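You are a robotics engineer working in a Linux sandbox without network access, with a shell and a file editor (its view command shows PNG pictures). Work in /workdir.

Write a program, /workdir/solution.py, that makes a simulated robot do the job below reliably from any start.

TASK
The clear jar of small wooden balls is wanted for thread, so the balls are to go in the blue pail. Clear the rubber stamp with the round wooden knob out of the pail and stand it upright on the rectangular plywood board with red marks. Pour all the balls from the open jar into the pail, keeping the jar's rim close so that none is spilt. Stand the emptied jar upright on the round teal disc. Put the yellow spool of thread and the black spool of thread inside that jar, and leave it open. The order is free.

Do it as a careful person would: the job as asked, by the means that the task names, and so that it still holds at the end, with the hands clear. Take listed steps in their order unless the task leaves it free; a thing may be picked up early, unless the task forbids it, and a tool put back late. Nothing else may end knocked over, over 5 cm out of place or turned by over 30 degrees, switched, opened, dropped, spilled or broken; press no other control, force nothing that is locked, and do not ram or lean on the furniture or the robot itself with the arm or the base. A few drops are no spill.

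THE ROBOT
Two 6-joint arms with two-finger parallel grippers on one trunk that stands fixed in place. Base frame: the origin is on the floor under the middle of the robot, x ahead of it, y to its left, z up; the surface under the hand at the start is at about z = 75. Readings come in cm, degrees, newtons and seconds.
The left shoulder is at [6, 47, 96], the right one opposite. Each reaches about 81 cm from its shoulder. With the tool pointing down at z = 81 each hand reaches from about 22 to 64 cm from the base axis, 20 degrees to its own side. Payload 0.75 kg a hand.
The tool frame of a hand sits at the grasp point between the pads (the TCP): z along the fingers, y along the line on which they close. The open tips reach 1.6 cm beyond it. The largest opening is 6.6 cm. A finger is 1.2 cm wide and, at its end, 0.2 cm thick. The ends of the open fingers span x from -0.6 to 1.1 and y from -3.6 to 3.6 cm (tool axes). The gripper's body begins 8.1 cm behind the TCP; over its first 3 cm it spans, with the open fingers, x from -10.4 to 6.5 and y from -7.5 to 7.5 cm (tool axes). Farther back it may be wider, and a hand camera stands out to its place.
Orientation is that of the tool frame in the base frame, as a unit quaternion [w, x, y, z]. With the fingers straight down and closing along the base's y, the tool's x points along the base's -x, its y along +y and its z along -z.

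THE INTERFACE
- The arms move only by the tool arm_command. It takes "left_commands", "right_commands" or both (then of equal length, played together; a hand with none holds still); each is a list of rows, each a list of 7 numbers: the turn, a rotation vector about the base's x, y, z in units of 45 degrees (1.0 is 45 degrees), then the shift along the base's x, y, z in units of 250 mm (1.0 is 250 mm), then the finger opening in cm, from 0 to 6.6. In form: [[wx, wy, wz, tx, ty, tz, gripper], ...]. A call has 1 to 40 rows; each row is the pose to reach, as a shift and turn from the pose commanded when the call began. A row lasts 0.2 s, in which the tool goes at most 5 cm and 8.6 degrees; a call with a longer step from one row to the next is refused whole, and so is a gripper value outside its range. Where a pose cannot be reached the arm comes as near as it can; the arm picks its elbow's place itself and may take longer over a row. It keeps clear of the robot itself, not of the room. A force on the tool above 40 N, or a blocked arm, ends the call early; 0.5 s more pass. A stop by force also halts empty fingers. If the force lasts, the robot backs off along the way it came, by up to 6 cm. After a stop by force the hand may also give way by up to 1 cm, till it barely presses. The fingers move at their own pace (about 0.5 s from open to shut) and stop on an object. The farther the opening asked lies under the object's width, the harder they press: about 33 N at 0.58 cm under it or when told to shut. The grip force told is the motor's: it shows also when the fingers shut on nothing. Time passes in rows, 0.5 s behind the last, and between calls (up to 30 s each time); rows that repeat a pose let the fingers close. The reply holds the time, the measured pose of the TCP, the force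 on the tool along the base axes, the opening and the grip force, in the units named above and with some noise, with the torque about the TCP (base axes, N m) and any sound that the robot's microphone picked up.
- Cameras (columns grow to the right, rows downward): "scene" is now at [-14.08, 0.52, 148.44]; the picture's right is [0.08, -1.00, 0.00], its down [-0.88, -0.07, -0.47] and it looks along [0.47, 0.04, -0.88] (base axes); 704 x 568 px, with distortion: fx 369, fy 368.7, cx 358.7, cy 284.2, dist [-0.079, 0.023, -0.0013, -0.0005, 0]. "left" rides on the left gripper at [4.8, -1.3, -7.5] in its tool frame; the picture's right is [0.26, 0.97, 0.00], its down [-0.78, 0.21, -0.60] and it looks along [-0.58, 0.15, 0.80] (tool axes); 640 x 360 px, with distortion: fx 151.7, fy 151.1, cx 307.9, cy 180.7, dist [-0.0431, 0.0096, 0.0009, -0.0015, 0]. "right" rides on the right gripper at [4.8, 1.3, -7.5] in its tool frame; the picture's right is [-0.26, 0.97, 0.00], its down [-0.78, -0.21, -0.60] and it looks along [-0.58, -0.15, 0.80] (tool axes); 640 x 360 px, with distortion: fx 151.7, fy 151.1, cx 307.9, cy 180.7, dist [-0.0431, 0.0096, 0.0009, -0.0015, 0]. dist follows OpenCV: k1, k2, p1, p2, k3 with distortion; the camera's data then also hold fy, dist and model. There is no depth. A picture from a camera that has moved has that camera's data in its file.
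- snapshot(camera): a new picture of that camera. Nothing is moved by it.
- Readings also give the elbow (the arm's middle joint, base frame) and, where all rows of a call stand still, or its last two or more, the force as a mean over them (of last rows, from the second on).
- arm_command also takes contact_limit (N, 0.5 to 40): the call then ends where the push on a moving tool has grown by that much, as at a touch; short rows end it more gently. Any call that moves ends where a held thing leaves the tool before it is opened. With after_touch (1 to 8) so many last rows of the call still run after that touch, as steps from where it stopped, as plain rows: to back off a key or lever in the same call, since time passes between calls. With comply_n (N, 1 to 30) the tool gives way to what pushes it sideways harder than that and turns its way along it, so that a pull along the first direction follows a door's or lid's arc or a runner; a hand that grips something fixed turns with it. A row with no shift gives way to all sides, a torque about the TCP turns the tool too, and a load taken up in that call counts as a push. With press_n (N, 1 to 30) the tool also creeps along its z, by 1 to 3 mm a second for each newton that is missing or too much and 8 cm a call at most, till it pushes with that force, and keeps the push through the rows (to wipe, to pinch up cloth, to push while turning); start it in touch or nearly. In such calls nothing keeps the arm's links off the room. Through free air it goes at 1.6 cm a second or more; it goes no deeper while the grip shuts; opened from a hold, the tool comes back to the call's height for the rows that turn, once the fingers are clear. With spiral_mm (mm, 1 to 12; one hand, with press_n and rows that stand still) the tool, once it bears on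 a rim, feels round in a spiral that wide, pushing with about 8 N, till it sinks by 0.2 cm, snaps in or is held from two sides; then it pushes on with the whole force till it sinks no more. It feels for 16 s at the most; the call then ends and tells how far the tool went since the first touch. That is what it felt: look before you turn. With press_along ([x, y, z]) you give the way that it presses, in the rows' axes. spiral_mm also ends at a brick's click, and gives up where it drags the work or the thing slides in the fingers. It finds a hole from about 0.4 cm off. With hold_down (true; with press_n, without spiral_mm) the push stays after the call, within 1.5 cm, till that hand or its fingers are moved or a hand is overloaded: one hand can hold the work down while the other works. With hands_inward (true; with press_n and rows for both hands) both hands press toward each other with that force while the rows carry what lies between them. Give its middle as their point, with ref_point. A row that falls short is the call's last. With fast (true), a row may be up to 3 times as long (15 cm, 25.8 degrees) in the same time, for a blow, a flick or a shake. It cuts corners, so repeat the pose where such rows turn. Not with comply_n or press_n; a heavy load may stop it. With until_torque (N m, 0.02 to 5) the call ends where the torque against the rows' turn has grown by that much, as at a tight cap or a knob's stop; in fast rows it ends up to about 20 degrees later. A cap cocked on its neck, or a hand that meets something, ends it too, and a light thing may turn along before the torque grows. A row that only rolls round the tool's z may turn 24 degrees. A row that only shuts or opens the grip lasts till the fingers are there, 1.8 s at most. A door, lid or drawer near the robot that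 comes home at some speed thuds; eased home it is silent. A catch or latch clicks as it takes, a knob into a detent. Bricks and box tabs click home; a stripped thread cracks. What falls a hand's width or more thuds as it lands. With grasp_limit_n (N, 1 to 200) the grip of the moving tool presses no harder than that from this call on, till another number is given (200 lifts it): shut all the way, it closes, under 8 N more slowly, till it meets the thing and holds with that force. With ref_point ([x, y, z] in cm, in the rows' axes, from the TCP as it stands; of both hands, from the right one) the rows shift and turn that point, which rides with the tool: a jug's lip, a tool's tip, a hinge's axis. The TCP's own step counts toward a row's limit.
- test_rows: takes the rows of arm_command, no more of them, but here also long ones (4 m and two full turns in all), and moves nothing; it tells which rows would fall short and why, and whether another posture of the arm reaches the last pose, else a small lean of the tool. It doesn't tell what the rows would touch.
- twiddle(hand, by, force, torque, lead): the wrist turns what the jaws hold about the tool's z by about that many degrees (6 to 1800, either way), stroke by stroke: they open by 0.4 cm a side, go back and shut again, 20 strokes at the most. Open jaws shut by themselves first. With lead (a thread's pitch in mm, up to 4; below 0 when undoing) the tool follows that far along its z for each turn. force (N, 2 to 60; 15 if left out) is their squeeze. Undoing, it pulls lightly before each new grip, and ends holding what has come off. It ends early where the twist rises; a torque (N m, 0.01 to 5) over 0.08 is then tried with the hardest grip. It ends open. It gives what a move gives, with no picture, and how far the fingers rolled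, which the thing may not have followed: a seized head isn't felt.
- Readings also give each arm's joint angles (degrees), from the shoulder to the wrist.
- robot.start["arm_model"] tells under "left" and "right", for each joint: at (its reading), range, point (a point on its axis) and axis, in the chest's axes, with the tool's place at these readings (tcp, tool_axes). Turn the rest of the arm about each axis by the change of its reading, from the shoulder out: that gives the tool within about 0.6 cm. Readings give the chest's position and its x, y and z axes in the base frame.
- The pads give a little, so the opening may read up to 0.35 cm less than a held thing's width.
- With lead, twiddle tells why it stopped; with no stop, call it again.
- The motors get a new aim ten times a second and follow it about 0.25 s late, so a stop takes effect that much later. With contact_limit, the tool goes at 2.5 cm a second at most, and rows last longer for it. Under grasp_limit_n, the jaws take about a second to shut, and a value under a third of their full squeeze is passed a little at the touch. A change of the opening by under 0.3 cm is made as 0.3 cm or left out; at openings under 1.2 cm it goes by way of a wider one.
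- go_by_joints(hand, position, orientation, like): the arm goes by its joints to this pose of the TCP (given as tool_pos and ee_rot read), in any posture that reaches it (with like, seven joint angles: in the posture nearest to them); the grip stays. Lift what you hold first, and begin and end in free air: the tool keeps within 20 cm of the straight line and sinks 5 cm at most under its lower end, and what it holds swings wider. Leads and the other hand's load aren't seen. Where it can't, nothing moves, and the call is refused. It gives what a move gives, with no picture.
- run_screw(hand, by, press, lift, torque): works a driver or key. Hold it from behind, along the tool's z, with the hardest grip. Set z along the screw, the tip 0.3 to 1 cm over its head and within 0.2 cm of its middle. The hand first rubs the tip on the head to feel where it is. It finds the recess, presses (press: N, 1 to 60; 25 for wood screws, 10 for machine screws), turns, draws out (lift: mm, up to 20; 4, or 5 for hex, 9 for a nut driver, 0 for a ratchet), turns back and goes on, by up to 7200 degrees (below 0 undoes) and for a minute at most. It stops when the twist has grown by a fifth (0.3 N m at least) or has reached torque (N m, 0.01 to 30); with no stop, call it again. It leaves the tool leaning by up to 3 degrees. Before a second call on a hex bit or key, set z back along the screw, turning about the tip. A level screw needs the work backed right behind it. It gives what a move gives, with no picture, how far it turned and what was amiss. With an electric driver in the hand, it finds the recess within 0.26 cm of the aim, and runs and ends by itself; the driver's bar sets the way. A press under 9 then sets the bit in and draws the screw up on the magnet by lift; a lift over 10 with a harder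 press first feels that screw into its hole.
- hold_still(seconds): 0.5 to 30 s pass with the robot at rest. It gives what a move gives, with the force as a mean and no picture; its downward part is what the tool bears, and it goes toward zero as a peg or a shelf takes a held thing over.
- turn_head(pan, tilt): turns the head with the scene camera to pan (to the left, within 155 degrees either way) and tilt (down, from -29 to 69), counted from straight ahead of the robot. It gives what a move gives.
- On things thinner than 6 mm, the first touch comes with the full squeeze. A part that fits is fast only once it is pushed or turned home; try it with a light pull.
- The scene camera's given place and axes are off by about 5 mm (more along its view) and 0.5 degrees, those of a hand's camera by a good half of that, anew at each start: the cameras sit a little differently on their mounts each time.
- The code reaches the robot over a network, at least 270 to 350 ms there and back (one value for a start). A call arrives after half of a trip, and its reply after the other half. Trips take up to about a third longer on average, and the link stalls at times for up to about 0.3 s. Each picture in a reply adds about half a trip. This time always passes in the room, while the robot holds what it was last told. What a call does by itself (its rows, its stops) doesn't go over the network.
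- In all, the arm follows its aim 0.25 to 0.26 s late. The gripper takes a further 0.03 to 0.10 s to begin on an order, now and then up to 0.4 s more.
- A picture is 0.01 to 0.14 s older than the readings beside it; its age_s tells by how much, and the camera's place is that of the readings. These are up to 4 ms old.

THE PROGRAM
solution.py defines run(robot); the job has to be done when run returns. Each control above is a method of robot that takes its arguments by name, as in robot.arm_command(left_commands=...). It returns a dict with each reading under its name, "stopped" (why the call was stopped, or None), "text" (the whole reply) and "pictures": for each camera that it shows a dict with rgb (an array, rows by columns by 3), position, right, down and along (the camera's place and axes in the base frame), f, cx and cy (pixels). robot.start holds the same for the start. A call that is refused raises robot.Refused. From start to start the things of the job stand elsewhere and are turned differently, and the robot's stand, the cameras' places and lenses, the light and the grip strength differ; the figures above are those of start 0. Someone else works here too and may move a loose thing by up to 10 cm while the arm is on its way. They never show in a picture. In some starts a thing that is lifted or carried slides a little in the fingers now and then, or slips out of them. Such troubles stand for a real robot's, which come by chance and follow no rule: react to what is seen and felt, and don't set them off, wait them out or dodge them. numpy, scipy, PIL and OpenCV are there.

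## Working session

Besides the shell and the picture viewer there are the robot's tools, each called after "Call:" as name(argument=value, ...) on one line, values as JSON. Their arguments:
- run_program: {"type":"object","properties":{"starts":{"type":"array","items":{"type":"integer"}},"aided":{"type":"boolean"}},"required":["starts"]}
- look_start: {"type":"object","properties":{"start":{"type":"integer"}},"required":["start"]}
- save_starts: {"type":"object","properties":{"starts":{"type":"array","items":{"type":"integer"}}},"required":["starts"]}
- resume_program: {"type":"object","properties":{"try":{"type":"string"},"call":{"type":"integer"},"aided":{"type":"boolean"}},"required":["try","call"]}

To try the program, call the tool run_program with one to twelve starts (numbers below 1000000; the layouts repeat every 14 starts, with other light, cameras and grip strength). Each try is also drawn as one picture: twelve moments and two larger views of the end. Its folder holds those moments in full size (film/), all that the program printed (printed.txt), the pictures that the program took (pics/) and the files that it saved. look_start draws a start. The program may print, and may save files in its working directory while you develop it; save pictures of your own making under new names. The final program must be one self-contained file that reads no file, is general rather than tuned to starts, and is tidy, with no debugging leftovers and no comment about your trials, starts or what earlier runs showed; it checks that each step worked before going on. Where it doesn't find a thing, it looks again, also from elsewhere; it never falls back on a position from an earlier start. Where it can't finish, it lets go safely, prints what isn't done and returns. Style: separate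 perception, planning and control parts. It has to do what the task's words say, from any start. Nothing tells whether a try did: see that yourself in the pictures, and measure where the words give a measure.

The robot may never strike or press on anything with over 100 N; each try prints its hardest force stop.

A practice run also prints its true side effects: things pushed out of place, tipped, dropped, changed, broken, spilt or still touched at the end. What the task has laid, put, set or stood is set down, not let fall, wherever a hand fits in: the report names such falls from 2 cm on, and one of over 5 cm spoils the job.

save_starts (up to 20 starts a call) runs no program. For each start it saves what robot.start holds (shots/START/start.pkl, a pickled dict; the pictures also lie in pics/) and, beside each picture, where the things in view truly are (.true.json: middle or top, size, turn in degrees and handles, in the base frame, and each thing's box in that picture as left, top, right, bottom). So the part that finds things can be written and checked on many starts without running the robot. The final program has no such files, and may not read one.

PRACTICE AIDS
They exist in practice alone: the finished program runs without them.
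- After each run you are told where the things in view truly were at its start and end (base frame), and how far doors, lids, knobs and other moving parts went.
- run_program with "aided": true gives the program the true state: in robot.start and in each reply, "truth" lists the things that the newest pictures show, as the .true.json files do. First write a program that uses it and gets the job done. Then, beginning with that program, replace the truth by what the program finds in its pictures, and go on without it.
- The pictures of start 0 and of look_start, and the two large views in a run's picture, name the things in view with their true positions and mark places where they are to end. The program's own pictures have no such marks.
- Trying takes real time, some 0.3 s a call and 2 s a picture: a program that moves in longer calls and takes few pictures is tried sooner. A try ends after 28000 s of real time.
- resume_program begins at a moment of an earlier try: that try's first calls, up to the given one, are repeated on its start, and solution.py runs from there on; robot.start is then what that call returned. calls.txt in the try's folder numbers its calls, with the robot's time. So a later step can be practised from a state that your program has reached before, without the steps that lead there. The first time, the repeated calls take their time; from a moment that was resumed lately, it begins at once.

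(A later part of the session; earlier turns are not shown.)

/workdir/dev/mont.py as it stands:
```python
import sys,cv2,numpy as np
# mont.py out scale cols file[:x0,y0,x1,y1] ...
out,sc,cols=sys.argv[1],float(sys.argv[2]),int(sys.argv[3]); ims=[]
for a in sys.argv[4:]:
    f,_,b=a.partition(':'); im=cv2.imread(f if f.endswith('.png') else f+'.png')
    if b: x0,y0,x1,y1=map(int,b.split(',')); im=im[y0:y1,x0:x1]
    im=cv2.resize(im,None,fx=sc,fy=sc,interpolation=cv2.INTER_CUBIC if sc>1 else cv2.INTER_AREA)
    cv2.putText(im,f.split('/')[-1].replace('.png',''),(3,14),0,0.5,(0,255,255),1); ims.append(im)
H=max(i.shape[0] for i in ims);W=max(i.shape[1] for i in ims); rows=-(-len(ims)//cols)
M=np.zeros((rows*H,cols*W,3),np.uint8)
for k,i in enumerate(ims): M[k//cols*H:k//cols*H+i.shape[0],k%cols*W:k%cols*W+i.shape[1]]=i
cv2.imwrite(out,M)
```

Call:
run_program(starts=[8,14,0,19,11,18,4,12])

```text
start 8: the program crashed; ended at 588 s after 316 calls; force stops 0; side effects: none; picture: runs/011_start8/film.png
truly, at the start (base frame, cm): price stamp middle [42.0, 7.0, 79.3], turned -90.0 degrees; plywood offcut middle [43.9, 35.1, 75.3], turned 100.0 degrees; craft ball jar middle [49.3, -29.3, 79.0], turned 57.0 degrees; slop pail middle [42.0, 7.0, 83.5], turned -90.0 degrees; teal wooden round middle [46.3, -10.5, 75.2], turned 165.0 degrees; thread spool middle [38.6, -24.5, 77.1], turned 2.0 degrees; thread spool middle [37.5, -7.1, 77.1], turned -54.0 degrees; craft ball jar lid middle [40.0, -33.0, 75.6], turned -90.0 degrees
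truly, at the end (base frame, cm): price stamp middle [43.0, 35.0, 79.5], turned -48.0 degrees; plywood offcut middle [42.7, 35.7, 75.3], turned 100.0 degrees; craft ball jar middle [47.9, -30.5, 79.0], turned 69.0 degrees; slop pail middle [42.1, 7.1, 83.5], turned -90.0 degrees; teal wooden round middle [46.3, -10.5, 75.2], turned 165.0 degrees; thread spool middle [38.6, -24.5, 77.1], turned 2.0 degrees; thread spool middle [37.5, -7.1, 77.1], turned -54.0 degrees; craft ball jar lid middle [40.0, -33.0, 75.6], turned -90.0 degrees; white marker cap middle [58.2, -36.3, 75.8], turned 2.0 degrees; white paint marker middle [58.0, -30.9, 75.7], turned 2.0 degrees; decoupage glue bottle flip lid middle [70.4, -26.0, 84.2], turned to -0.0 degrees (shut 0.0, open 165.0); decoupage glue bottle cap middle [70.5, -26.0, 83.2], turned -82.0 degrees; sunflower jar sign middle [69.6, -49.0, 75.6], turned -90.0 degrees; brown paint bottle flip lid middle [76.2, -25.1, 90.0], turned to -0.0 degrees (shut 0.0, open 165.0); brown paint bottle cap middle [76.3, -25.1, 88.9], turned -90.0 degrees; decoupage glue bottle middle [70.5, -26.0, 79.3], turned -82.0 degrees
truly, parts that move: battery box lid turns from 0 (shut) to 150 (open) degrees: -0 at the start, -0 to -0 on the way, -0 at the end; decoupage glue bottle flip lid turns from 0 (shut) to 165 (open) degrees: -0 at the start, -0 to -0 on the way, -0 at the end; brown paint bottle flip lid turns from 0 (shut) to 165 (open) degrees: -0 at the start, -0 to -0 on the way, -0 at the end; fairy light switch slides from 0 (shut) to 6 (open) mm: 0 at the start, 0 to 0 on the way, 0 at the end
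Setback: balls stay in the jar.
Setback: balls stay in the jar.
Setback: the jar is no longer where it was.
Setback: the jar is no longer where it was.
Setback: the jar is no longer where it was.
Setback: the jar is no longer where it was.
Setback: the jar is no longer where it was.
Setback: the jar is no longer where it was.
Not done: pouring the balls into the pail; standing the jar on the disc; putting the yellow spool in the jar; putting the black spool in the jar.
Traceback (most recent call last):
  File "solution.py", line 1648, in run
    _pickle.dump(dict(start=start, log=slim, views=_VIEWS), open("log.pkl", "wb"))
    ~~~~~~~~~~~~^^^^^^^^^^^^^^^^^^^^^^^^^^^^^^^^^^^^^^^^^^^^^^^^^^^^^^^^^^^^^^^^^^
_pickle.PicklingError: Can't pickle <class '<run_path>.Pose'>: import of module '<run_path>' failed

start 14: the program crashed; ended at 281 s after 137 calls; force stops 0; side effects: none; picture: runs/011_start14/film.png
truly, at the start (base frame, cm): price stamp middle [33.3, 2.9, 79.3], turned 14.0 degrees; plywood offcut middle [38.2, 24.9, 75.3], turned -58.0 degrees; craft ball jar middle [44.6, -37.4, 79.0], turned 88.0 degrees; slop pail middle [33.3, 2.9, 83.5], turned 14.0 degrees; teal wooden round middle [40.1, -15.0, 75.2], turned 83.0 degrees; thread spool middle [29.7, -14.0, 77.1], turned 68.0 degrees; thread spool middle [37.5, -30.6, 77.1], turned -92.0 degrees; craft ball jar lid middle [35.0, -38.0, 75.6], turned -90.0 degrees
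truly, at the end (base frame, cm): price stamp middle [38.2, 25.3, 79.5], turned 39.0 degrees; plywood offcut middle [38.2, 24.9, 75.3], turned -58.0 degrees; craft ball jar middle [41.9, -38.7, 79.0], turned 102.0 degrees; slop pail middle [31.7, 4.5, 83.5], turned 8.0 degrees; teal wooden round middle [40.1, -15.0, 75.2], turned 83.0 degrees; thread spool middle [29.7, -14.0, 77.1], turned 68.0 degrees; thread spool middle [37.5, -30.6, 77.1], turned -92.0 degrees; white marker cap middle [53.2, -41.3, 75.8], turned 2.0 degrees; craft ball jar lid middle [35.0, -38.0, 75.6], turned -90.0 degrees; white paint marker middle [53.0, -35.9, 75.7], turned 2.0 degrees; decoupage glue bottle flip lid middle [65.4, -30.9, 84.2], turned to -0.0 degrees (shut 0.0, open 165.0); decoupage glue bottle cap middle [65.5, -30.9, 83.2], turned -82.0 degrees; brown paint bottle flip lid middle [71.2, -30.0, 90.0], turned to -0.0 degrees (shut 0.0, open 165.0); sunflower jar sign middle [64.6, -53.9, 75.6], turned -90.0 degrees; brown paint bottle cap middle [71.3, -30.0, 88.9], turned -90.0 degrees; decoupage glue bottle middle [65.5, -30.9, 79.3], turned -82.0 degrees
truly, parts that move: battery box lid turns from 0 (shut) to 150 (open) degrees: -0 at the start, -0 to -0 on the way, -0 at the end; fairy light switch slides from 0 (shut) to 6 (open) mm: 0 at the start, 0 to 0 on the way, 0 at the end; decoupage glue bottle flip lid turns from 0 (shut) to 165 (open) degrees: -0 at the start, -0 to -0 on the way, -0 at the end; brown paint bottle flip lid turns from 0 (shut) to 165 (open) degrees: -0 at the start, -0 to -0 on the way, -0 at the end
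Setback: balls stay in the jar.
Setback: the jar has slid in the fingers.
Setback: the jar is no longer where it was.
Setback: there is no room for the hand with the jar.
Setback: the jar is no longer where it was.
Setback: there is no room for the hand with the jar.
Setback: there is no room for the hand with the jar.
Setback: the jar is no longer where it was.
Not done: pouring the balls into the pail; standing the jar on the disc; putting the yellow spool in the jar; putting the black spool in the jar.
Traceback (most recent call last):
  File "solution.py", line 1648, in run
    _pickle.dump(dict(start=start, log=slim, views=_VIEWS), open("log.pkl", "wb"))
    ~~~~~~~~~~~~^^^^^^^^^^^^^^^^^^^^^^^^^^^^^^^^^^^^^^^^^^^^^^^^^^^^^^^^^^^^^^^^^^
_pickle.PicklingError: Can't pickle <class '<run_path>.Pose'>: import of module '<run_path>' failed

start 0: the program crashed; ended at 198 s after 105 calls; force stops 0; side effects: none; picture: runs/011_start0/film.png
truly, at the start (base frame, cm): price stamp middle [33.3, 2.9, 79.3], turned 14.0 degrees; plywood offcut middle [38.2, 24.9, 75.3], turned -58.0 degrees; craft ball jar middle [44.6, -37.4, 79.0], turned 88.0 degrees; slop pail middle [33.3, 2.9, 83.5], turned 14.0 degrees; teal wooden round middle [40.1, -15.0, 75.2], turned 83.0 degrees; thread spool middle [29.7, -14.0, 77.1], turned 68.0 degrees; thread spool middle [37.5, -30.6, 77.1], turned -92.0 degrees; craft ball jar lid middle [35.0, -38.0, 75.6], turned -90.0 degrees
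truly, at the end (base frame, cm): price stamp middle [38.1, 24.9, 79.5], turned 38.0 degrees; plywood offcut middle [38.2, 24.9, 75.3], turned -58.0 degrees; craft ball jar middle [44.6, -37.4, 79.0], turned 88.0 degrees; slop pail middle [33.2, 3.1, 83.5], turned 14.0 degrees; teal wooden round middle [40.1, -15.0, 75.2], turned 83.0 degrees; thread spool middle [29.7, -14.0, 77.1], turned 68.0 degrees; thread spool middle [37.5, -30.6, 77.1], turned -92.0 degrees; craft ball jar lid middle [35.0, -38.0, 75.6], turned -90.0 degrees; battery box lid middle [52.3, 45.5, 76.9], turned to -0.0 degrees (shut 0.0, open 150.0); fairy light switch middle [52.2, 41.6, 77.0], slid to 0.0 (shut 0.0, open 0.6); white marker cap middle [53.2, -41.3, 75.8], turned 2.0 degrees; fairy light battery box middle [52.5, 44.7, 75.9], turned -90.0 degrees; white paint marker middle [53.0, -35.9, 75.7], turned 2.0 degrees
truly, parts that move: battery box lid turns from 0 (shut) to 150 (open) degrees: -0 at the start, -0 to -0 on the way, -0 at the end; fairy light switch slides from 0 (shut) to 6 (open) mm: 0 at the start, 0 to 0 on the way, 0 at the end
Setback: the stamp does not stand on the board.
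Setback: the stamp is no longer where it was.
Setback: the stamp is no longer where it was.
Setback: the stamp is no longer where it was.
Setback: the stamp is no longer where it was.
Setback: the fingers did not take the stamp.
Setback: the fingers did not take the stamp.
Setback: the stamp is no longer where it was.
Not done: standing the stamp on the board; pouring the balls into the pail; standing the jar on the disc; putting the yellow spool in the jar; putting the black spool in the jar.
Traceback (most recent call last):
  File "solution.py", line 1648, in run
    _pickle.dump(dict(start=start, log=slim, views=_VIEWS), open("log.pkl", "wb"))
    ~~~~~~~~~~~~^^^^^^^^^^^^^^^^^^^^^^^^^^^^^^^^^^^^^^^^^^^^^^^^^^^^^^^^^^^^^^^^^^
_pickle.PicklingError: Can't pickle <class '<run_path>.Pose'>: import of module '<run_path>' failed

start 19: the program crashed; ended at 214 s after 110 calls; force stops 0; side effects: none; picture: runs/011_start19/film.png
truly, at the start (base frame, cm): price stamp middle [40.6, 7.9, 79.3], turned 88.0 degrees; plywood offcut middle [46.5, 35.1, 75.3], turned -88.0 degrees; craft ball jar middle [54.6, -21.9, 79.0], turned -44.0 degrees; slop pail middle [40.6, 7.9, 83.5], turned 88.0 degrees; teal wooden round middle [50.9, -10.2, 75.2], turned -27.0 degrees; thread spool middle [39.8, -6.6, 77.1], turned -150.0 degrees; thread spool middle [35.3, -17.9, 77.1], turned 76.0 degrees; craft ball jar lid middle [45.0, -28.0, 75.6], turned -90.0 degrees
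truly, at the end (base frame, cm): price stamp middle [46.5, 35.5, 79.5], turned 121.0 degrees; plywood offcut middle [46.5, 35.1, 75.3], turned -88.0 degrees; craft ball jar middle [52.3, -22.1, 79.0], turned -39.0 degrees; slop pail middle [40.6, 8.0, 83.5], turned 89.0 degrees; teal wooden round middle [50.9, -10.2, 75.2], turned -27.0 degrees; thread spool middle [39.8, -6.6, 77.1], turned -150.0 degrees; thread spool middle [35.3, -17.9, 77.1], turned 76.0 degrees; craft ball jar lid middle [45.0, -28.0, 75.6], turned -90.0 degrees; white marker cap middle [63.2, -31.3, 75.8], turned 2.0 degrees; white paint marker middle [63.0, -25.9, 75.7], turned 2.0 degrees; sunflower jar sign middle [74.6, -43.9, 75.6], turned -90.0 degrees; decoupage glue bottle flip lid middle [75.4, -20.9, 84.2], turned to -0.0 degrees (shut 0.0, open 165.0); decoupage glue bottle cap middle [75.5, -20.9, 83.2], turned -82.0 degrees
truly, parts that move: battery box lid turns from 0 (shut) to 150 (open) degrees: -0 at the start, -0 to -0 on the way, -0 at the end; decoupage glue bottle flip lid turns from 0 (shut) to 165 (open) degrees: -0 at the start, -0 to -0 on the way, -0 at the end
Setback: balls stay in the jar.
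Setback: the jar has slid in the fingers.
Setback: the jar is no longer where it was.
Setback: there is no room for the hand with the jar.
Setback: the jar is no longer where it was.
Setback: there is no room for the hand with the jar.
Setback: there is no room for the hand with the jar.
Setback: there is no room for the hand with the jar.
Not done: pouring the balls into the pail; standing the jar on the disc; putting the yellow spool in the jar; putting the black spool in the jar.
Traceback (most recent call last):
  File "solution.py", line 1648, in run
    _pickle.dump(dict(start=start, log=slim, views=_VIEWS), open("log.pkl", "wb"))
    ~~~~~~~~~~~~^^^^^^^^^^^^^^^^^^^^^^^^^^^^^^^^^^^^^^^^^^^^^^^^^^^^^^^^^^^^^^^^^^
_pickle.PicklingError: Can't pickle <class '<run_path>.Pose'>: import of module '<run_path>' failed

start 11: the program crashed; ended at 283 s after 123 calls; force stops 0; side effects: none; picture: runs/011_start11/film.png
truly, at the start (base frame, cm): price stamp middle [47.0, 12.0, 79.3], turned -90.0 degrees; plywood offcut middle [51.1, 41.6, 75.3], turned 86.0 degrees; craft ball jar middle [50.9, -19.8, 79.0], turned 106.0 degrees; slop pail middle [47.0, 12.0, 83.5], turned -90.0 degrees; teal wooden round middle [47.8, -4.8, 75.2], turned 173.0 degrees; thread spool middle [35.2, -10.0, 77.1], turned 11.0 degrees; thread spool middle [44.0, -17.7, 77.1], turned -132.0 degrees
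truly, at the end (base frame, cm): price stamp middle [51.3, 41.5, 79.5], turned -67.0 degrees; plywood offcut middle [51.1, 41.6, 75.3], turned 86.0 degrees; craft ball jar middle [51.2, -23.2, 79.0], turned 104.0 degrees; slop pail middle [46.9, 12.1, 83.5], turned -90.0 degrees; teal wooden round middle [47.8, -4.8, 75.2], turned 173.0 degrees; thread spool middle [35.2, -10.0, 77.1], turned 11.0 degrees; thread spool middle [44.0, -17.7, 77.1], turned -132.0 degrees; craft ball jar lid middle [45.0, -28.0, 75.6], turned -90.0 degrees; white marker cap middle [63.2, -31.3, 75.8], turned 2.0 degrees; white paint marker middle [63.0, -25.9, 75.7], turned 2.0 degrees; sunflower jar sign middle [74.6, -44.0, 75.6], turned -90.0 degrees; decoupage glue bottle flip lid middle [75.4, -21.0, 84.2], turned to -0.0 degrees (shut 0.0, open 165.0); decoupage glue bottle cap middle [75.5, -21.0, 83.2], turned -82.0 degrees
truly, parts that move: battery box lid turns from 0 (shut) to 150 (open) degrees: -0 at the start, -0 to -0 on the way, -0 at the end; decoupage glue bottle flip lid turns from 0 (shut) to 165 (open) degrees: -0 at the start, -0 to -0 on the way, -0 at the end
Setback: balls stay in the jar.
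Setback: the jar has slid in the fingers.
Setback: the jar is no longer where it was.
Setback: the jar is no longer where it was.
Setback: the jar is no longer where it was.
Setback: the jar is no longer where it was.
Setback: there is no room for the hand with the jar.
Setback: the jar is no longer where it was.
Setback: the jar is no longer where it was.
Not done: pouring the balls into the pail; standing the jar on the disc; putting the yellow spool in the jar; putting the black spool in the jar.
Traceback (most recent call last):
  File "solution.py", line 1648, in run
    _pickle.dump(dict(start=start, log=slim, views=_VIEWS), open("log.pkl", "wb"))
    ~~~~~~~~~~~~^^^^^^^^^^^^^^^^^^^^^^^^^^^^^^^^^^^^^^^^^^^^^^^^^^^^^^^^^^^^^^^^^^
_pickle.PicklingError: Can't pickle <class '<run_path>.Pose'>: import of module '<run_path>' failed

start 18: the program crashed; ended at 683 s after 278 calls; force stops 0; side effects: none; picture: runs/011_start18/film.png
truly, at the start (base frame, cm): price stamp middle [39.2, 17.2, 79.3], turned -85.0 degrees; plywood offcut middle [35.0, 40.4, 75.3], turned 52.0 degrees; craft ball jar middle [48.4, -17.0, 79.0], turned 175.0 degrees; slop pail middle [39.2, 17.2, 83.5], turned -85.0 degrees; teal wooden round middle [43.2, -6.6, 75.2], turned 88.0 degrees; thread spool middle [30.9, -10.1, 77.1], turned -15.0 degrees; thread spool middle [40.8, -18.5, 77.1], turned 53.0 degrees
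truly, at the end (base frame, cm): price stamp middle [35.2, 40.5, 79.5], turned -57.0 degrees; plywood offcut middle [35.0, 40.4, 75.3], turned 52.0 degrees; craft ball jar middle [48.6, -17.0, 79.0], turned 177.0 degrees; slop pail middle [39.1, 17.4, 83.5], turned -85.0 degrees; teal wooden round middle [43.2, -6.6, 75.2], turned 88.0 degrees; thread spool middle [30.9, -10.1, 77.1], turned -15.0 degrees; thread spool middle [40.8, -18.5, 77.1], turned 53.0 degrees; craft ball jar lid middle [40.0, -28.0, 75.6], turned -90.0 degrees; white marker cap middle [58.2, -31.3, 75.8], turned 2.0 degrees; white paint marker middle [58.0, -25.9, 75.7], turned 2.0 degrees; sunflower jar sign middle [69.6, -44.0, 75.6], turned -90.0 degrees; decoupage glue bottle flip lid middle [70.4, -21.0, 84.2], turned to -0.0 degrees (shut 0.0, open 165.0); decoupage glue bottle middle [70.5, -21.0, 79.3], turned -82.0 degrees; brown paint bottle flip lid middle [76.2, -20.1, 90.0], turned to -0.0 degrees (shut 0.0, open 165.0); brown paint bottle cap middle [76.3, -20.1, 88.9], turned -90.0 degrees
truly, parts that move: battery box lid turns from 0 (shut) to 150 (open) degrees: -0 at the start, -0 to -0 on the way, -0 at the end; decoupage glue bottle flip lid turns from 0 (shut) to 165 (open) degrees: -0 at the start, -0 to -0 on the way, -0 at the end; brown paint bottle flip lid turns from 0 (shut) to 165 (open) degrees: -0 at the start, -0 to -0 on the way, -0 at the end
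Setback: balls stay in the jar.
Setback: balls stay in the jar.
Setback: balls stay in the jar.
Setback: balls stay in the jar.
Setback: balls stay in the jar.
Setback: balls stay in the jar.
Setback: balls stay in the jar.
Setback: balls stay in the jar.
Not done: pouring the balls into the pail; standing the jar on the disc; putting the yellow spool in the jar; putting the black spool in the jar.
Traceback (most recent call last):
  File "solution.py", line 1648, in run
    _pickle.dump(dict(start=start, log=slim, views=_VIEWS), open("log.pkl", "wb"))
    ~~~~~~~~~~~~^^^^^^^^^^^^^^^^^^^^^^^^^^^^^^^^^^^^^^^^^^^^^^^^^^^^^^^^^^^^^^^^^^
_pickle.PicklingError: Can't pickle <class '<run_path>.Pose'>: import of module '<run_path>' failed

start 4: the program crashed; ended at 689 s after 274 calls; force stops 0; side effects: none; picture: runs/011_start4/film.png
truly, at the start (base frame, cm): price stamp middle [39.2, 17.2, 79.3], turned -85.0 degrees; plywood offcut middle [35.0, 40.4, 75.3], turned 52.0 degrees; craft ball jar middle [48.4, -17.0, 79.0], turned 175.0 degrees; slop pail middle [39.2, 17.2, 83.5], turned -85.0 degrees; teal wooden round middle [43.2, -6.6, 75.2], turned 88.0 degrees; thread spool middle [30.9, -10.1, 77.1], turned -15.0 degrees; thread spool middle [40.8, -18.5, 77.1], turned 53.0 degrees
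truly, at the end (base frame, cm): price stamp middle [34.8, 40.4, 79.5], turned -57.0 degrees; plywood offcut middle [35.0, 40.4, 75.3], turned 52.0 degrees; craft ball jar middle [48.1, -16.8, 79.0], turned 178.0 degrees; slop pail middle [39.1, 17.3, 83.5], turned -85.0 degrees; teal wooden round middle [43.2, -6.6, 75.2], turned 88.0 degrees; thread spool middle [30.9, -10.1, 77.1], turned -15.0 degrees; thread spool middle [40.8, -18.5, 77.1], turned 53.0 degrees; craft ball jar lid middle [40.0, -28.0, 75.6], turned -90.0 degrees; white marker cap middle [58.2, -31.3, 75.8], turned 2.0 degrees; white paint marker middle [58.0, -25.9, 75.7], turned 2.0 degrees; sunflower jar sign middle [69.6, -44.0, 75.6], turned -90.0 degrees; decoupage glue bottle flip lid middle [70.4, -21.0, 84.2], turned to -0.0 degrees (shut 0.0, open 165.0); brown paint bottle flip lid middle [76.2, -20.1, 90.0], turned to -0.0 degrees (shut 0.0, open 165.0); decoupage glue bottle middle [70.5, -21.0, 79.3], turned -82.0 degrees; brown paint bottle cap middle [76.3, -20.1, 88.9], turned -90.0 degrees
truly, parts that move: battery box lid turns from 0 (shut) to 150 (open) degrees: -0 at the start, -0 to -0 on the way, -0 at the end; decoupage glue bottle flip lid turns from 0 (shut) to 165 (open) degrees: -0 at the start, -0 to -0 on the way, -0 at the end; brown paint bottle flip lid turns from 0 (shut) to 165 (open) degrees: -0 at the start, -0 to -0 on the way, -0 at the end
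Setback: balls stay in the jar.
Setback: balls stay in the jar.
Setback: balls stay in the jar.
Setback: balls stay in the jar.
Setback: balls stay in the jar.
Setback: balls stay in the jar.
Setback: balls stay in the jar.
Setback: balls stay in the jar.
Not done: pouring the balls into the pail; standing the jar on the disc; putting the yellow spool in the jar; putting the black spool in the jar.
Traceback (most recent call last):
  File "solution.py", line 1648, in run
    _pickle.dump(dict(start=start, log=slim, views=_VIEWS), open("log.pkl", "wb"))
    ~~~~~~~~~~~~^^^^^^^^^^^^^^^^^^^^^^^^^^^^^^^^^^^^^^^^^^^^^^^^^^^^^^^^^^^^^^^^^^
_pickle.PicklingError: Can't pickle <class '<run_path>.Pose'>: import of module '<run_path>' failed

start 12: the program crashed; ended at 648 s after 264 calls; force stops 0; side effects: none; picture: runs/011_start12/film.png
truly, at the start (base frame, cm): price stamp middle [39.7, 5.1, 79.3], turned 38.0 degrees; plywood offcut middle [34.9, 28.7, 75.3], turned -35.0 degrees; craft ball jar middle [49.2, -35.2, 79.0], turned -94.0 degrees; slop pail middle [39.7, 5.1, 83.5], turned 38.0 degrees; teal wooden round middle [47.6, -19.0, 75.2], turned -91.0 degrees; thread spool middle [38.8, -12.9, 77.1], turned 142.0 degrees; thread spool middle [34.6, -25.1, 77.1], turned -60.0 degrees
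truly, at the end (base frame, cm): price stamp middle [33.7, 30.0, 79.5], turned 58.0 degrees; plywood offcut middle [34.9, 28.7, 75.3], turned -35.0 degrees; craft ball jar middle [49.5, -35.3, 79.0], turned -93.0 degrees; slop pail middle [39.6, 5.1, 83.5], turned 38.0 degrees; teal wooden round middle [47.6, -19.0, 75.2], turned -91.0 degrees; thread spool middle [38.8, -12.9, 77.1], turned 142.0 degrees; thread spool middle [34.6, -25.1, 77.1], turned -60.0 degrees; craft ball jar lid middle [40.0, -38.0, 75.6], turned -90.0 degrees; white marker cap middle [58.2, -41.3, 75.8], turned 2.0 degrees; white paint marker middle [58.0, -35.9, 75.7], turned 2.0 degrees; decoupage glue bottle flip lid middle [70.4, -31.0, 84.2], turned to -0.0 degrees (shut 0.0, open 165.0); decoupage glue bottle cap middle [70.5, -31.0, 83.2], turned -82.0 degrees; brown paint bottle flip lid middle [76.2, -30.1, 90.0], turned to -0.0 degrees (shut 0.0, open 165.0); sunflower jar sign middle [69.6, -54.0, 75.6], turned -90.0 degrees; brown paint bottle cap middle [76.3, -30.1, 88.9], turned -90.0 degrees; decoupage glue bottle middle [70.5, -31.0, 79.3], turned -82.0 degrees
truly, parts that move: battery box lid turns from 0 (shut) to 150 (open) degrees: -0 at the start, -0 to -0 on the way, -0 at the end; decoupage glue bottle flip lid turns from 0 (shut) to 165 (open) degrees: -0 at the start, -0 to -0 on the way, -0 at the end; brown paint bottle flip lid turns from 0 (shut) to 165 (open) degrees: -0 at the start, -0 to -0 on the way, -0 at the end
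Setback: balls stay in the jar.
Setback: balls stay in the jar.
Setback: balls stay in the jar.
Setback: balls stay in the jar.
Setback: balls stay in the jar.
Setback: balls stay in the jar.
Setback: balls stay in the jar.
Setback: balls stay in the jar.
Not done: pouring the balls into the pail; standing the jar on the disc; putting the yellow spool in the jar; putting the black spool in the jar.
Traceback (most recent call last):
  File "solution.py", line 1648, in run
    _pickle.dump(dict(start=start, log=slim, views=_VIEWS), open("log.pkl", "wb"))
    ~~~~~~~~~~~~^^^^^^^^^^^^^^^^^^^^^^^^^^^^^^^^^^^^^^^^^^^^^^^^^^^^^^^^^^^^^^^^^^
_pickle.PicklingError: Can't pickle <class '<run_path>.Pose'>: import of module '<run_path>' failed
```

```bash
cd /workdir && head -90 runs/011_start12/trace.txt | cut -c1-210
```

```text
#1 t1  r turn_head -> [ 27.81 -21.92 116.79] F[1. 3. 5.] w6.6
#2 t4 look_around/park/travel r 11 rows d[  2.17 -25.05  -4.79] g6.6 -> [ 30.22 -47.2  112.16] F[11.  0.  7.] w6.6
#3 work/look_around/head_view snapshot scene
   . things {'pail': [41.4, 5.3], 'board': [36.3, 29.7], 'disc': [48.9, -18.6], 'jar': [49.6, -34.4], 'yellow': [39.9, -12.5], 'black': [35.6, -24.6]} unseen set() []
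#4 t11 clear_stamp/seek_stamp/travel l 22 rows d[ 11.05 -39.57 -14.49] g6.6 -> [ 40.85   7.58 102.37] F[ 3. -3.  6.] w6.6
#5 clear_stamp/seek_stamp/look snapshot left
   . located [-2.28  0.51  2.81] [1.06 0.64 0.02] matches 20 
   . rim [41.03  5.93 92.06] 0.61202073 [41.41  5.28 75.  ]
   . sight stamp 0.8110461252285638 (array([41.21,  5.86, 75.4 ]), 129, 0)
#6 t16 clear_stamp/take/settle l 7 rows d[ -0.62  -2.45 -10.7 ] g5.4 -> [40.22  5.47 91.08] F[-15.  20.  -4.] w5.4
#7 t18 clear_stamp/take/settle l 1 rows d[ 0.03 -0.36  0.5 ] g5.4 -> [40.18  5.09 91.43] F[-14.  20.  -3.] w5.4
#8 clear_stamp/take/look snapshot left
   . sight stamp 0.8024117402102028 (array([40.92,  5.76, 75.6 ]), 126, 0)
#9 t20 clear_stamp/take/settle l 4 rows d[-0.2  -0.05 -5.45] g5.4 -> [40.25  4.78 86.67] F[ 4. -4.  6.] w5.4
#10 t21 clear_stamp/take/settle l 1 rows d[-0.29  0.22 -0.69] g5.4 -> [39.86  5.02 85.81] F[0. 1. 5.] w5.4
#11 clear_stamp/take/look snapshot left
   . sight stamp 0.8425443212706306 (array([40.92,  5.61, 74.8 ]), 126, 0)
#12 t24 clear_stamp/take/settle l 3 rows d[ 0.14 -0.17 -3.64] g5.4 -> [39.93  4.81 82.34] F[ 3. -5.  5.] w5.4
#13 t25 take/grasp/set_opening l 2 rows d[0. 0. 0.] g0.0 -> [39.94  4.79 82.16] F[ 7. -9.  9.] w3.0
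#14 t27 clear_stamp/take/withdraw l 4 rows d[0.   0.   6.48] g0.0 -> [39.63  5.19 85.92] F[-3.  4. -8.] w3.0
#15 t31 clear_stamp/stand_stamp/travel l 15 rows d[-2.91 23.05  7.44] g0.0 -> [37.   27.53 96.44] F[ 1. -1.  6.] w3.0
#16 clear_stamp/stand_stamp/look snapshot left
   . located [-2.24  0.49  3.56] [1.65 0.87 0.28] matches 37 
   . board [35.25 30.85 75.6 ] [36.3 29.7 75.6]
#17 t34 set_down/sink/settle l 7 rows d[ -3.18   2.36 -10.28] g0.0 -> [33.91 30.04 86.14] F[ 2. -2.  8.] w3.0
#18 t36 stand_stamp/set_down/sink l 2 rows d[-0.14 -0.14 -1.9 ] g0.0 -> [33.85 29.98 84.26] F[ 3. -2.  8.] w3.0
#19 t37 stand_stamp/set_down/sink l 1 rows d[-0.08 -0.08 -0.35] g0.0 -> [33.76 29.93 83.82] F[ 3. -0.  8.] w3.0
#20 t38 stand_stamp/set_down/sink l 1 rows d[ 0.01 -0.03 -0.35] g0.0 -> [33.71 29.94 83.51] F[ 2. -0.  7.] w3.0
#21 t39 stand_stamp/set_down/sink l 1 rows d[ 0.06 -0.04 -0.35] g0.0 -> [33.68 29.81 83.14] F[-1.  1.  7.] w3.0
#22 t40 stand_stamp/set_down/sink l 1 rows d[ 0.09  0.09 -0.35] g0.0 -> [33.8  29.81 82.73] F[ 0. -1.  7.] w3.0
#23 t41 stand_stamp/set_down/sink l 1 rows d[-0.03  0.09 -0.35] g0.0 -> [33.9  29.81 82.58] F[ 2. -2. 11.] w3.0
#24 t42 stand_stamp/set_down/sink l 1 rows d[-0.13  0.09 -0.35] g0.0 -> [34.03 29.78 82.55] F[ 4. -4. 17.] w3.0
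#25 t43 stand_stamp/set_down/sink l 1 rows d[-0.26  0.12 -0.35] g0.0 -> [34.04 29.8  82.54] F[ 0.  1. 16.] w3.0
#26 t44 set_down/release/set_opening l 2 rows d[0. 0. 0.] g6.6 -> [33.64 30.08 81.82] F[ 2. -0.  5.] w6.6
#27 t46 stand_stamp/set_down/withdraw l 4 rows d[0.  0.  6.9] g6.6 -> [32.86 30.56 87.13] F[ -1.   0. -12.] w6.6
#28 clear_stamp/stand_stamp/look snapshot left
   . sight stamp 0.5762464752333941 (array([35.64, 30.8 , 75.4 ]), 147, 0)
#29 t51 look_around/park/travel l 13 rows d[-4.49 15.57 24.32] g6.6 -> [ 29.46  45.52 112.5 ] F[12. -2.  8.] w6.6
#30 work/look_around/head_view snapshot scene
   . things {'pail': [41.2, 5.4], 'board': [36.4, 29.6], 'disc': [48.9, -18.6], 'jar': [49.6, -34.4], 'yellow': [39.9, -12.5], 'black': [35.6, -24.6], 'stamp': [36.7, 29.6]} unseen {'stamp'} ['stamp']
#31 t56 empty_jar/take_jar/bend_wrist r go_by_joints -> [ 44.   -47.06 101.84] F[ 2. -3.  9.] w6.6
#32 t59 empty_jar/take_jar/travel r 10 rows d[ -2.16  10.42 -14.13] g6.6 -> [ 41.72 -36.69  88.02] F[2. 1. 9.] w6.6
#33 empty_jar/take_jar/look snapshot right
   . located [ 0.31  1.33 -0.89] [ 1.59  0.15 -0.12] matches 30 
   . jar [ 50.71 -34.72  75.  ] 0.17399359
#34 t61 empty_jar/take_jar/settle r 3 rows d[ 2.1   0.33 -4.44] g6.6 -> [ 43.46 -36.31  83.17] F[-8.  0. 10.] w6.6
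#35 t62 empty_jar/take_jar/settle r 1 rows d[ 0.4  -0.08  0.16] g6.6 -> [ 43.88 -36.26  83.34] F[-9. -3.  6.] w6.6
#36 empty_jar/take_jar/look snapshot right
   . jar [ 50.82 -34.65  75.  ] 0.16113828
#37 t64 empty_jar/take_jar/settle r 2 rows d[ 2.67  0.72 -1.52] g6.6 -> [ 46.64 -35.58  81.87] F[-9. -2.  7.] w6.6
#38 empty_jar/take_jar/look snapshot right
   . jar [ 50.82 -34.72  75.  ] 0.16817693
#39 t66 empty_jar/take_jar/settle r 1 rows d[ 0.9   0.29 -0.58] g6.6 -> [ 47.51 -35.39  81.27] F[-8. -2.  8.] w6.6
#40 t67 empty_jar/take_jar/settle r 1 rows d[ 0.12  0.05 -0.14] g6.6 -> [ 47.65 -35.34  81.06] F[-8.  0.  9.] w6.6
#41 t68 empty_jar/take_jar/settle r 2 rows d[ 2.14  0.63 -1.23] g6.6 -> [ 49.82 -34.79  79.92] F[-9. -2.  8.] w6.6
#42 t69 take_jar/grasp/set_opening r 2 rows d[0. 0. 0.] g0.0 -> [ 49.9  -34.77  79.78] F[-6. -3.  4.] w5.28
#43 t71 empty_jar/take_jar/withdraw r 3 rows d[0. 0. 5.] g0.0 -> [ 49.82 -34.82  83.37] F[ 10.   3. -14.] w5.28
#44 t76 empty_jar/pour/travel r 19 rows d[-8.3  40.98 17.8 ] g0.0 -> [ 41.8    6.01 102.09] F[ -7. -15.   1.] w5.28
#45 t80 work/empty_jar/pour r 19 rows d[-3.79  1.57 -3.39] g0.0 -> [37.87  7.77 98.26] F[ -6. -14.   1.] w5.28
#46 empty_jar/pour/look snapshot right
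   . rim [40.41  4.86 91.83] 0.4735138 [41.25  5.35 75.  ]
#47 t83 empty_jar/pour/tip_out r 7 rows d[ 0.43 -1.47 -0.92] g0.0 -> [38.51  6.46 95.74] F[ 4. 11. -6.] w5.28
#48 t88 empty_jar/pour/tip_out r 21 rows d[-1.87 -3.76  7.89] g0.0 -> [ 36.87   3.11 103.76] F[ 8. 16. -6.] w5.28
#49 t90 empty_jar/pour/tip_out r 6 rows d[ 1.33  1.29 -0.31] g0.0 -> [ 37.91   4.05 103.32] F[-1. -0. -8.] w5.28
#50 pour/tip_out/look snapshot right
   . balls 1.2523096036389632
#51 t94 empty_jar/pour/tip_out r 10 rows d[-3.07 -2.28  2.77] g0.0 -> [ 35.12   1.96 107.07] F[ 5. 11. -2.] w5.28
#52 t97 empty_jar/pour/tip_out r 12 rows d[-0.21 -0.12 -0.93] g0.0 -> [ 34.79   1.68 106.45] F[ 2. -1. -0.] w5.28
#53 t100 empty_jar/pour/tip_out r 10 rows d[ 3.41  2.72 -3.  ] g0.0 -> [ 37.91   4.16 103.61] F[-6. -9. -2.] w5.28
#54 pour/tip_out/look snapshot right
   . balls 1.3488418022527977
#55 t103 empty_jar/pour/tip_out r 10 rows d[-3.05 -2.41  2.49] g0.0 -> [ 35.19   1.92 106.98] F[2. 3. 5.] w5.28
#56 t106 empty_jar/pour/tip_out r 12 rows d[-0.28 -0.08 -0.84] g0.0 -> [ 34.88   1.79 106.13] F[-0. -3.  5.] w5.28
#57 t109 empty_jar/pour/tip_out r 10 rows d[ 3.32  2.61 -2.68] g0.0 -> [ 37.89   4.29 102.89] F[ -7. -12.  -1.] w5.28
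#58 pour/tip_out/look snapshot right
   . balls 0.8453089824562935
#59 t112 empty_jar/pour/tip_out r 10 rows d[-3.03 -2.56  3.25] g0.0 -> [ 35.3    1.97 106.19] F[4. 6. 2.] w5.28
#60 t116 empty_jar/pour/tip_out r 12 rows d[-0.39 -0.13 -0.05] g0.0 -> [ 34.79   1.79 106.06] F[ 2. -0.  1.] w5.28
#61 t118 empty_jar/pour/tip_out r 10 rows d[ 3.41  2.61 -2.61] g0.0 -> [ 37.92   4.22 102.8 ] F[-5. -8. -4.] w5.28
#62 pour/tip_out/look snapshot right
   . balls 0.9105334409791593
#63 t122 empty_jar/pour/tip_out r 10 rows d[-3.05 -2.5   3.26] g0.0 -> [ 35.28   2.11 106.34] F[ 4.  5. -0.] w5.28
#64 t125 empty_jar/pour/tip_out r 12 rows d[-0.37 -0.27 -0.2 ] g0.0 -> [ 34.8    1.73 105.93] F[ 1.  2. -2.] w5.28
#65 t129 empty_jar/pour/tip_out r 13 rows d[ 3.52  4.65 -6.62] g0.0 -> [ 38.15   5.97 100.03] F[ -5. -16.  -0.] w5.28
#66 t134 work/empty_jar/pour r 22 rows d[2.5  0.67 2.87] g0.0 -> [ 40.53   7.06 103.4 ] F[1. 2. 6.] w5.28
#67 t135 work/empty_jar/pour r 3 rows d[ 0.99 -0.9  -0.39] g0.0 -> [ 41.52   6.1  102.96] F[1. 1. 5.] w5.28
Setback: balls stay in the jar.
#68 t140 look_around/park/travel r 18 rows d[  0.89 -53.25  -1.01] g0.0 -> [ 42.35 -47.34 102.38] F[-1.  2.  9.] w5.28
#69 work/look_around/head_view snapshot scene
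   . things {'pail': [41.3, 5.4], 'board': [36.2, 29.8], 'disc': [48.9, -18.6], 'yellow': [39.9, -12.5], 'black': [35.6, -24.6], 'stamp': [36.7, 29.6]} unseen {'stamp'} ['stamp']
```

```bash
cd /workdir && grep -n "def ball_area" -A12 src_v9/b_perception.py; grep -n "def pour" -A48 src_v9/e_job.py; grep -n "balls" runs/010_start12/trace.txt
```

```text
355:def ball_area(view, jar):
356-    """How much wood shows at the shoulder of the upturned jar, seen against the pail."""
357-    tint = cv2.GaussianBlur(view.tint(), (0, 0), 1.0)
358-    wooden = (tint[..., 0] > -0.9) & (tint[..., 1] > -0.15) & (tint[..., 2] > -0.12)
359-    return area_within(view, wooden, jar.to_world(np.vstack([ring(2.3, z) for z in (4.4, 6.6)])))
360-
361-
362-def shows_knob(view, near):
363-    """Whether the knob's round outline is there, against any background."""
364-    tint = cv2.GaussianBlur(view.tint() * [1, 3, 3], (0, 0), 0.8)
365-    sight = unit(view.pose.p - near)
366-    axes = np.vstack([square_to(sight), sight])
367-    spokes = ring(1.0, count=40) @ axes
177:    def pour(self):
178-        arm = self.right
179-        tilting, pouring = plan_pour(arm, arm.held, self.things["pail"])
180-        arm.travel(tilting[0], self.things)
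181-        arm.look()
182-        arm.move(*tilting[1:])
183-        try:
184-            shift = self.pail_under(arm, arm.look()) - self.things["pail"]
185-            self.tip_out([pose.shifted(shift) for pose in pouring])
186-        finally:
187-            if arm.held:
188-                arm.move(*[pose.shifted(2 * UP) for pose in tilting[::-1]])
189-
190-    def tip_out(self, poses):
191-        """Turn the jar over till it is empty; balls that lodge at its shoulder are shaken out."""
192-        arm = self.right
193-        arm.move(poses[0], pace=0.7)
194-        v = arm.look(); note('rim2', find_rim(v, self.things["pail"], 4.0), v.score)
195-        arm.move(*poses[1:-1], pace=0.5)
196-        for _ in range(4):
197-            arm.look()
198-            arm.move(poses[-3].shifted(2 * UP))
199-            left = ball_area(arm.look(), arm.load())
200-            note("balls", left)
201-            if left < 0.12:
202-                self.done.add("balls")
203-                break
204-            arm.move(*poses[-2:], pace=0.5)
205-            arm.move(*[Pose(poses[-1].p, poses[-1].R @ turn(roll * UP)) for roll in (-0.2, 0.0) * 3])
206-        arm.move(*[pose.shifted(2 * UP) for pose in poses[1::-1]])
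207-        if "balls" not in self.done:
208-            raise Setback("balls stay in the jar")
209-
210-    def stand_jar(self):
211-        arm, disc = self.right, self.things["disc"]
212-        pose = plan_reach(arm, arm.held, disc, OPEN, self.things)
213-        arm.travel(pose.shifted(-9 * pose.R[:, 2] + 2 * UP), self.things)
214-        view = arm.look(self.survey)
215-        seen = find_disc(view, around(disc, 4))
216-        edge = fit_disc(view, disc if seen is None else seen)
217-        note("disc", seen, view.score, edge, ranged(view, edge), disc)
218-        self.check_unmoved("disc")
219-        pose = arm.held.tool_pose(disc, heading_of(pose))
220-        arm.move(pose.shifted(5 * UP))
221-        self.things["jar"] = at_height(arm.set_down(pose, OPEN), disc[2])
222-        self.done.add("jar")
223-        arm.withdraw()
224-        view = arm.look()
225-        seen = find_disc(view, around(disc, 4))
72:   . balls 0.0
181:done: ['balls', 'black', 'board', 'jar', 'stamp', 'yellow']
```

```bash
cd /workdir && ls runs/011_start12/pics | head -30; grep -n "def area_within" -A8 src_v9/b_perception.py; grep -n "def grasp" -A16 src_v9/d_control.py; grep -n "class Grip" -A28 src_v9/c_planning.py; sed -n 55,76p runs/010_start12/trace.txt | cut -c1-170
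```

```text
000_left.json
000_left.png
000_right.json
000_right.png
000_scene.json
000_scene.png
003_scene.json
003_scene.png
006_left.json
006_left.png
010_left.json
010_left.png
013_left.json
013_left.png
020_left.json
020_left.png
035_left.json
035_left.png
038_scene.json
038_scene.png
042_right.json
042_right.png
045_right.json
045_right.png
048_right.json
048_right.png
058_right.json
058_right.png
064_right.json
064_right.png
341:def area_within(view, mask, points):
342-    """Area in square cm that a mask covers inside the outline of some points, at their distance."""
343-    hull = cv2.convexHull(view.project(points).astype(np.int32))
344-    region = cv2.fillConvexPoly(np.zeros_like(view.hidden), hull, 1)
345-    solid = cv2.morphologyEx(mask * region * (1 - view.hidden), cv2.MORPH_OPEN, np.ones((3, 3)))
346-    return solid.sum() * (np.linalg.norm(points.mean(0) - view.pose.p) / view.matrix[0, 0]) ** 2
347-
348-
349-def thread_area(view, foot, name):
158:    def grasp(self, grip, place, width):
159-        """Shut the fingers on the thing that stands at the place and should be this wide."""
160-        before = self.opening
161-        self.set_opening(0.0)
162-        if not width - 0.8 < self.width < width + 0.4:
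163-            self.set_opening(before)
164-            raise Setback(f"the fingers did not take the {grip.name}")
165-        self.held = grip._replace(pitch=pitch_of(self.pose), foot=self.pose.to_local(place) * [1, 0, 1])
166-        self.held_width = self.width
167-
168-    def release(self, opening):
169-        self.held = None
170-        self.set_opening(opening)
171-
172-    def sink(self, pose, start):
173-        """Go down from this far above the pose in small steps; True if something holds the hand up."""
174-        self.settle(pose.shifted((start + 1.5) * UP), 0.5)
27:class Grip(namedtuple("Grip", "name wrist pitch foot")):
28-    """A way to hold an upright thing: the tool's pitch, and the thing's foot in tool axes."""
29-
30-    def tool_pose(self, place, heading):
31-        axes = tool_axes(heading, self.pitch)
32-        return Pose(place - axes @ self.foot, axes)
33-
34-    def load(self):
35-        """The held thing's frame in tool axes."""
36-        return Pose(self.foot, tool_axes(0, self.pitch).T)
37-
38-    def outline(self):
39-        radius, height = SHAPES[self.name]
40-        return self.load().to_world(np.vstack([ring(radius, z) for z in np.linspace(0, height, 5)]))
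41-
42-
43-def grips(name, wrist, pitches, height, depth):
44-    """Grips that put the point at this height on the thing's axis this far along the fingers."""
45-    return [Grip(name, wrist, pitch, np.array([PAD_X, 0, depth]) - height * tool_axes(0, pitch)[2])
46-            for pitch in pitches]
47-
48-
49-def tool_axes(heading, pitch, roll=0.0):
50-    """Fingers toward the heading, pitched below the level, closing sideways unless rolled."""
51-    return (turn(np.radians(heading) * UP) @ turn([0, np.radians(90 + pitch), 0])
52-            @ turn(np.radians(roll) * UP))
53-
54-
55-def heading_of(pose):
#38 t60 empty_jar/take_jar/settle r 1 rows d[ 0.47  0.3  -0.38] g6.6 -> [ 47.32 -35.33  81.52] F[-8. -4.  9.] w6.6
#39 t61 empty_jar/take_jar/settle r 2 rows d[ 2.28  0.69 -1.36] g6.6 -> [ 49.56 -34.59  80.13] F[-9. -1.  7.] w6.6
#40 t62 take_jar/grasp/set_opening r 2 rows d[0. 0. 0.] g0.0 -> [ 49.62 -34.55  80.11] F[-10.  -1.   6.] w5.37
#41 empty_jar/take_jar/look snapshot right
#42 t64 empty_jar/take_jar/withdraw r 3 rows d[0. 0. 5.] g0.0 -> [ 49.75 -34.7   83.79] F[  9.   1. -14.] w5.37
#43 t69 empty_jar/pour/travel r 19 rows d[-8.08 41.21 17.72] g0.0 -> [ 42.01   6.55 102.04] F[ -7. -15.   2.] w5.37
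#44 empty_jar/pour/look snapshot right
#45 t74 attempt/empty_jar/pour r 19 rows d[-3.91  1.36 -2.91] g0.0 -> [37.67  7.94 97.87] F[-3. -7. -4.] w5.37
#46 empty_jar/pour/look snapshot right
   . rim [40.45  4.56 91.57] 0.49224016 [41.31  5.35 75.  ]
#47 t77 empty_jar/pour/tip_out r 7 rows d[ 0.8  -1.62 -0.37] g0.0 -> [38.73  6.55 96.68] F[ 7. 19. -5.] w5.37
#48 pour/tip_out/look snapshot right
   . rim2 [40.58  4.6  92.02] 0.37185368
#49 t82 empty_jar/pour/tip_out r 21 rows d[-3.25 -4.14  1.06] g0.0 -> [35.73  2.42 99.41] F[ 3.  9. -1.] w5.37
#50 pour/tip_out/look snapshot right
#51 t84 empty_jar/pour/tip_out r 3 rows d[ 1.75  1.36 -0.03] g0.0 -> [37.13  3.56 97.72] F[ -0.   1. -10.] w5.37
#52 pour/tip_out/look snapshot right
   . balls 0.0
#53 t87 empty_jar/pour/tip_out r 8 rows d[1.29 2.74 1.65] g0.0 -> [ 38.51   6.2  101.67] F[ -7. -17.  -1.] w5.37
#54 t92 attempt/empty_jar/pour r 22 rows d[2.29 0.8  1.3 ] g0.0 -> [ 40.7    7.37 103.45] F[0. 1. 5.] w5.37
#55 t94 attempt/empty_jar/pour r 3 rows d[ 0.97 -0.86 -0.37] g0.0 -> [ 41.71   6.5  103.07] F[1. 2. 5.] w5.37
#56 t98 empty_jar/stand_jar/travel r 15 rows d[  1.5  -30.67 -16.41] g0.0 -> [ 43.24 -24.45  86.97] F[1. 2. 6.] w5.37
```

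```bash
cd /workdir && python3 dev/mont.py /tmp/m.png 1 2 runs/011_start12/pics/064_right.png runs/010_start12/pics/$(ls runs/010_start12/pics | grep png | sed -n 19p) runs/011_start0/pics/$(ls runs/011_start0/pics | grep png | sed -n 9p) runs/011_start0/pics/$(ls runs/011_start0/pics | grep png | sed -n 12p); grep -v "^#.* t[0-9]" runs/011_start0/trace.txt | cut -c1-200 | head -70
```

```text
#3 work/look_around/head_view snapshot scene
   . things {'pail': [33.4, 3.4], 'board': [37.9, 25.9], 'disc': [40.3, -14.1], 'jar': [44.8, -36.8], 'yellow': [29.8, -13.3], 'black': [37.7, -29.7]} unseen set() []
#5 clear_stamp/seek_stamp/look snapshot left
   . located [1.84 0.11 1.73] [ 0.62  0.82 -0.02] matches 43 
   . rim [33.42  3.71 92.5 ] 0.5639236 [33.4   3.42 75.  ]
   . sight stamp 0.8462175409927987 (array([33.38,  3.55, 75.2 ]), 105, 0)
#8 clear_stamp/take/look snapshot left
   . sight stamp 0.8881081879503588 (array([33.38,  3.48, 75.4 ]), 105, 0)
#11 clear_stamp/take/look snapshot left
   . sight stamp 0.838619696450395 (array([33.49,  3.48, 75.4 ]), 105, 0)
#16 clear_stamp/stand_stamp/look snapshot left
   . located [2.44 0.4  1.17] [ 0.27  0.98 -0.42] matches 43 
   . board [38.  26.1 75.6] [37.85 25.9  75.6 ]
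#29 clear_stamp/stand_stamp/look snapshot left
   . sight stamp 0.5694798641768959 (array([33.74, 28.43, 76.2 ]), 33, 0)
Setback: the stamp does not stand on the board.
#32 work/look_around/head_view snapshot scene
   . things {'pail': [33.3, 3.6], 'board': [37.9, 25.9], 'disc': [40.3, -14.1], 'jar': [44.8, -36.8], 'yellow': [29.7, -13.3], 'black': [37.7, -29.7], 'stamp': [33.7, 28.4]} unseen {'stamp'} []
#34 clear_stamp/seek_stamp/look snapshot left
   . located [ 2.6  -0.27  1.39] [-0.    0.8  -1.42] matches 16 
   . sight stamp 0.5972736250241395 (array([33.4 , 28.76, 74.8 ]), 30, 0)
#37 clear_stamp/take/look snapshot left
   . sight stamp 0.5629527149042158 (array([33.39, 28.67, 74.8 ]), 33, 0)
#39 clear_stamp/take/look snapshot left
   . sight stamp 0.470807114066871 (array([34.32, 29.35, 75.  ]), -147, 50)
Setback: the stamp is no longer where it was.
#42 work/look_around/head_view snapshot scene
   . things {'pail': [33.3, 3.6], 'board': [37.9, 25.8], 'disc': [40.3, -14.1], 'jar': [44.8, -36.8], 'yellow': [29.8, -13.3], 'black': [37.7, -29.7], 'stamp': [34.3, 29.4]} unseen {'stamp'} []
#44 clear_stamp/seek_stamp/look snapshot left
   . located [ 2.52 -0.02  1.58] [-0.08  0.78 -0.99] matches 18 
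   . sight stamp 0.6126082489620788 (array([33.37, 28.85, 75.4 ]), 33, 0)
#47 clear_stamp/take/look snapshot left
   . sight stamp 0.5688551476910432 (array([33.26, 28.74, 75.  ]), 33, 0)
#49 clear_stamp/take/look snapshot left
   . sight stamp 0.46738392339902396 (array([34.15, 29.31, 75.  ]), -147, 50)
Setback: the stamp is no longer where it was.
#52 work/look_around/head_view snapshot scene
   . things {'pail': [33.3, 3.6], 'board': [37.9, 25.8], 'disc': [40.3, -14.1], 'jar': [44.8, -36.8], 'yellow': [29.8, -13.3], 'black': [37.7, -29.7], 'stamp': [34.1, 29.3]} unseen {'stamp'} []
#54 clear_stamp/seek_stamp/look snapshot left
   . located [ 2.62 -0.25  1.57] [-0.08  0.78 -1.32] matches 17 
   . sight stamp 0.6165847877991413 (array([33.54, 28.85, 75.  ]), 33, 0)
#56 clear_stamp/take/look snapshot left
   . sight stamp 0.5672615674688802 (array([33.34, 28.68, 74.8 ]), 33, 0)
#58 clear_stamp/take/look snapshot left
   . sight stamp 0.48117242180401326 (array([34.33, 29.36, 74.8 ]), -144, 50)
Setback: the stamp is no longer where it was.
#61 work/look_around/head_view snapshot scene
   . things {'pail': [33.3, 3.6], 'board': [37.9, 25.8], 'disc': [40.3, -14.1], 'jar': [44.8, -36.8], 'yellow': [29.8, -13.3], 'black': [37.7, -29.7], 'stamp': [34.3, 29.4]} unseen {'stamp'} []
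#63 clear_stamp/seek_stamp/look snapshot left
   . located [2.58 0.01 1.51] [-0.14  0.77 -0.96] matches 19 
   . sight stamp 0.6302169971014874 (array([33.28, 28.89, 75.6 ]), 33, 0)
#65 clear_stamp/take/look snapshot left
   . sight stamp 0.5735476940236783 (array([33.25, 28.64, 74.4 ]), 33, 0)
#67 clear_stamp/take/look snapshot left
   . sight stamp 0.4927646118226905 (array([33.97, 29.33, 75.2 ]), -147, 50)
Setback: the stamp is no longer where it was.
#70 work/look_around/head_view snapshot scene
   . things {'pail': [33.3, 3.6], 'board': [37.9, 25.9], 'disc': [40.3, -14.1], 'jar': [44.8, -36.8], 'yellow': [29.8, -13.3], 'black': [37.7, -29.7], 'stamp': [34.0, 29.3]} unseen {'stamp'} []
#72 clear_stamp/seek_stamp/look snapshot left
   . located [ 2.58 -0.19  1.83] [-0.14  0.77 -1.11] matches 17 
   . sight stamp 0.6095768546457869 (array([33.47, 28.76, 75.  ]), 33, 0)
#74 clear_stamp/take/look snapshot left
   . sight stamp 0.5619469093569699 (array([33.05, 28.64, 76.2 ]), 33, 0)
#76 clear_stamp/take/look snapshot left
   . sight stamp 0.49149794664893903 (array([32.98, 28.64, 75.  ]), 33, 0)
Setback: the fingers did not take the stamp.
#82 work/look_around/head_view snapshot scene
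   . things {'pail': [33.3, 3.6], 'board': [37.9, 25.8], 'disc': [40.3, -14.1], 'jar': [44.8, -36.8], 'yellow': [29.8, -13.3], 'black': [37.7, -29.7], 'stamp': [33.0, 28.6]} unseen {'stamp'} []
#84 clear_stamp/seek_stamp/look snapshot left
   . located [ 2.66 -0.96  1.55] [-0.07  0.75 -2.22] matches 13 
```

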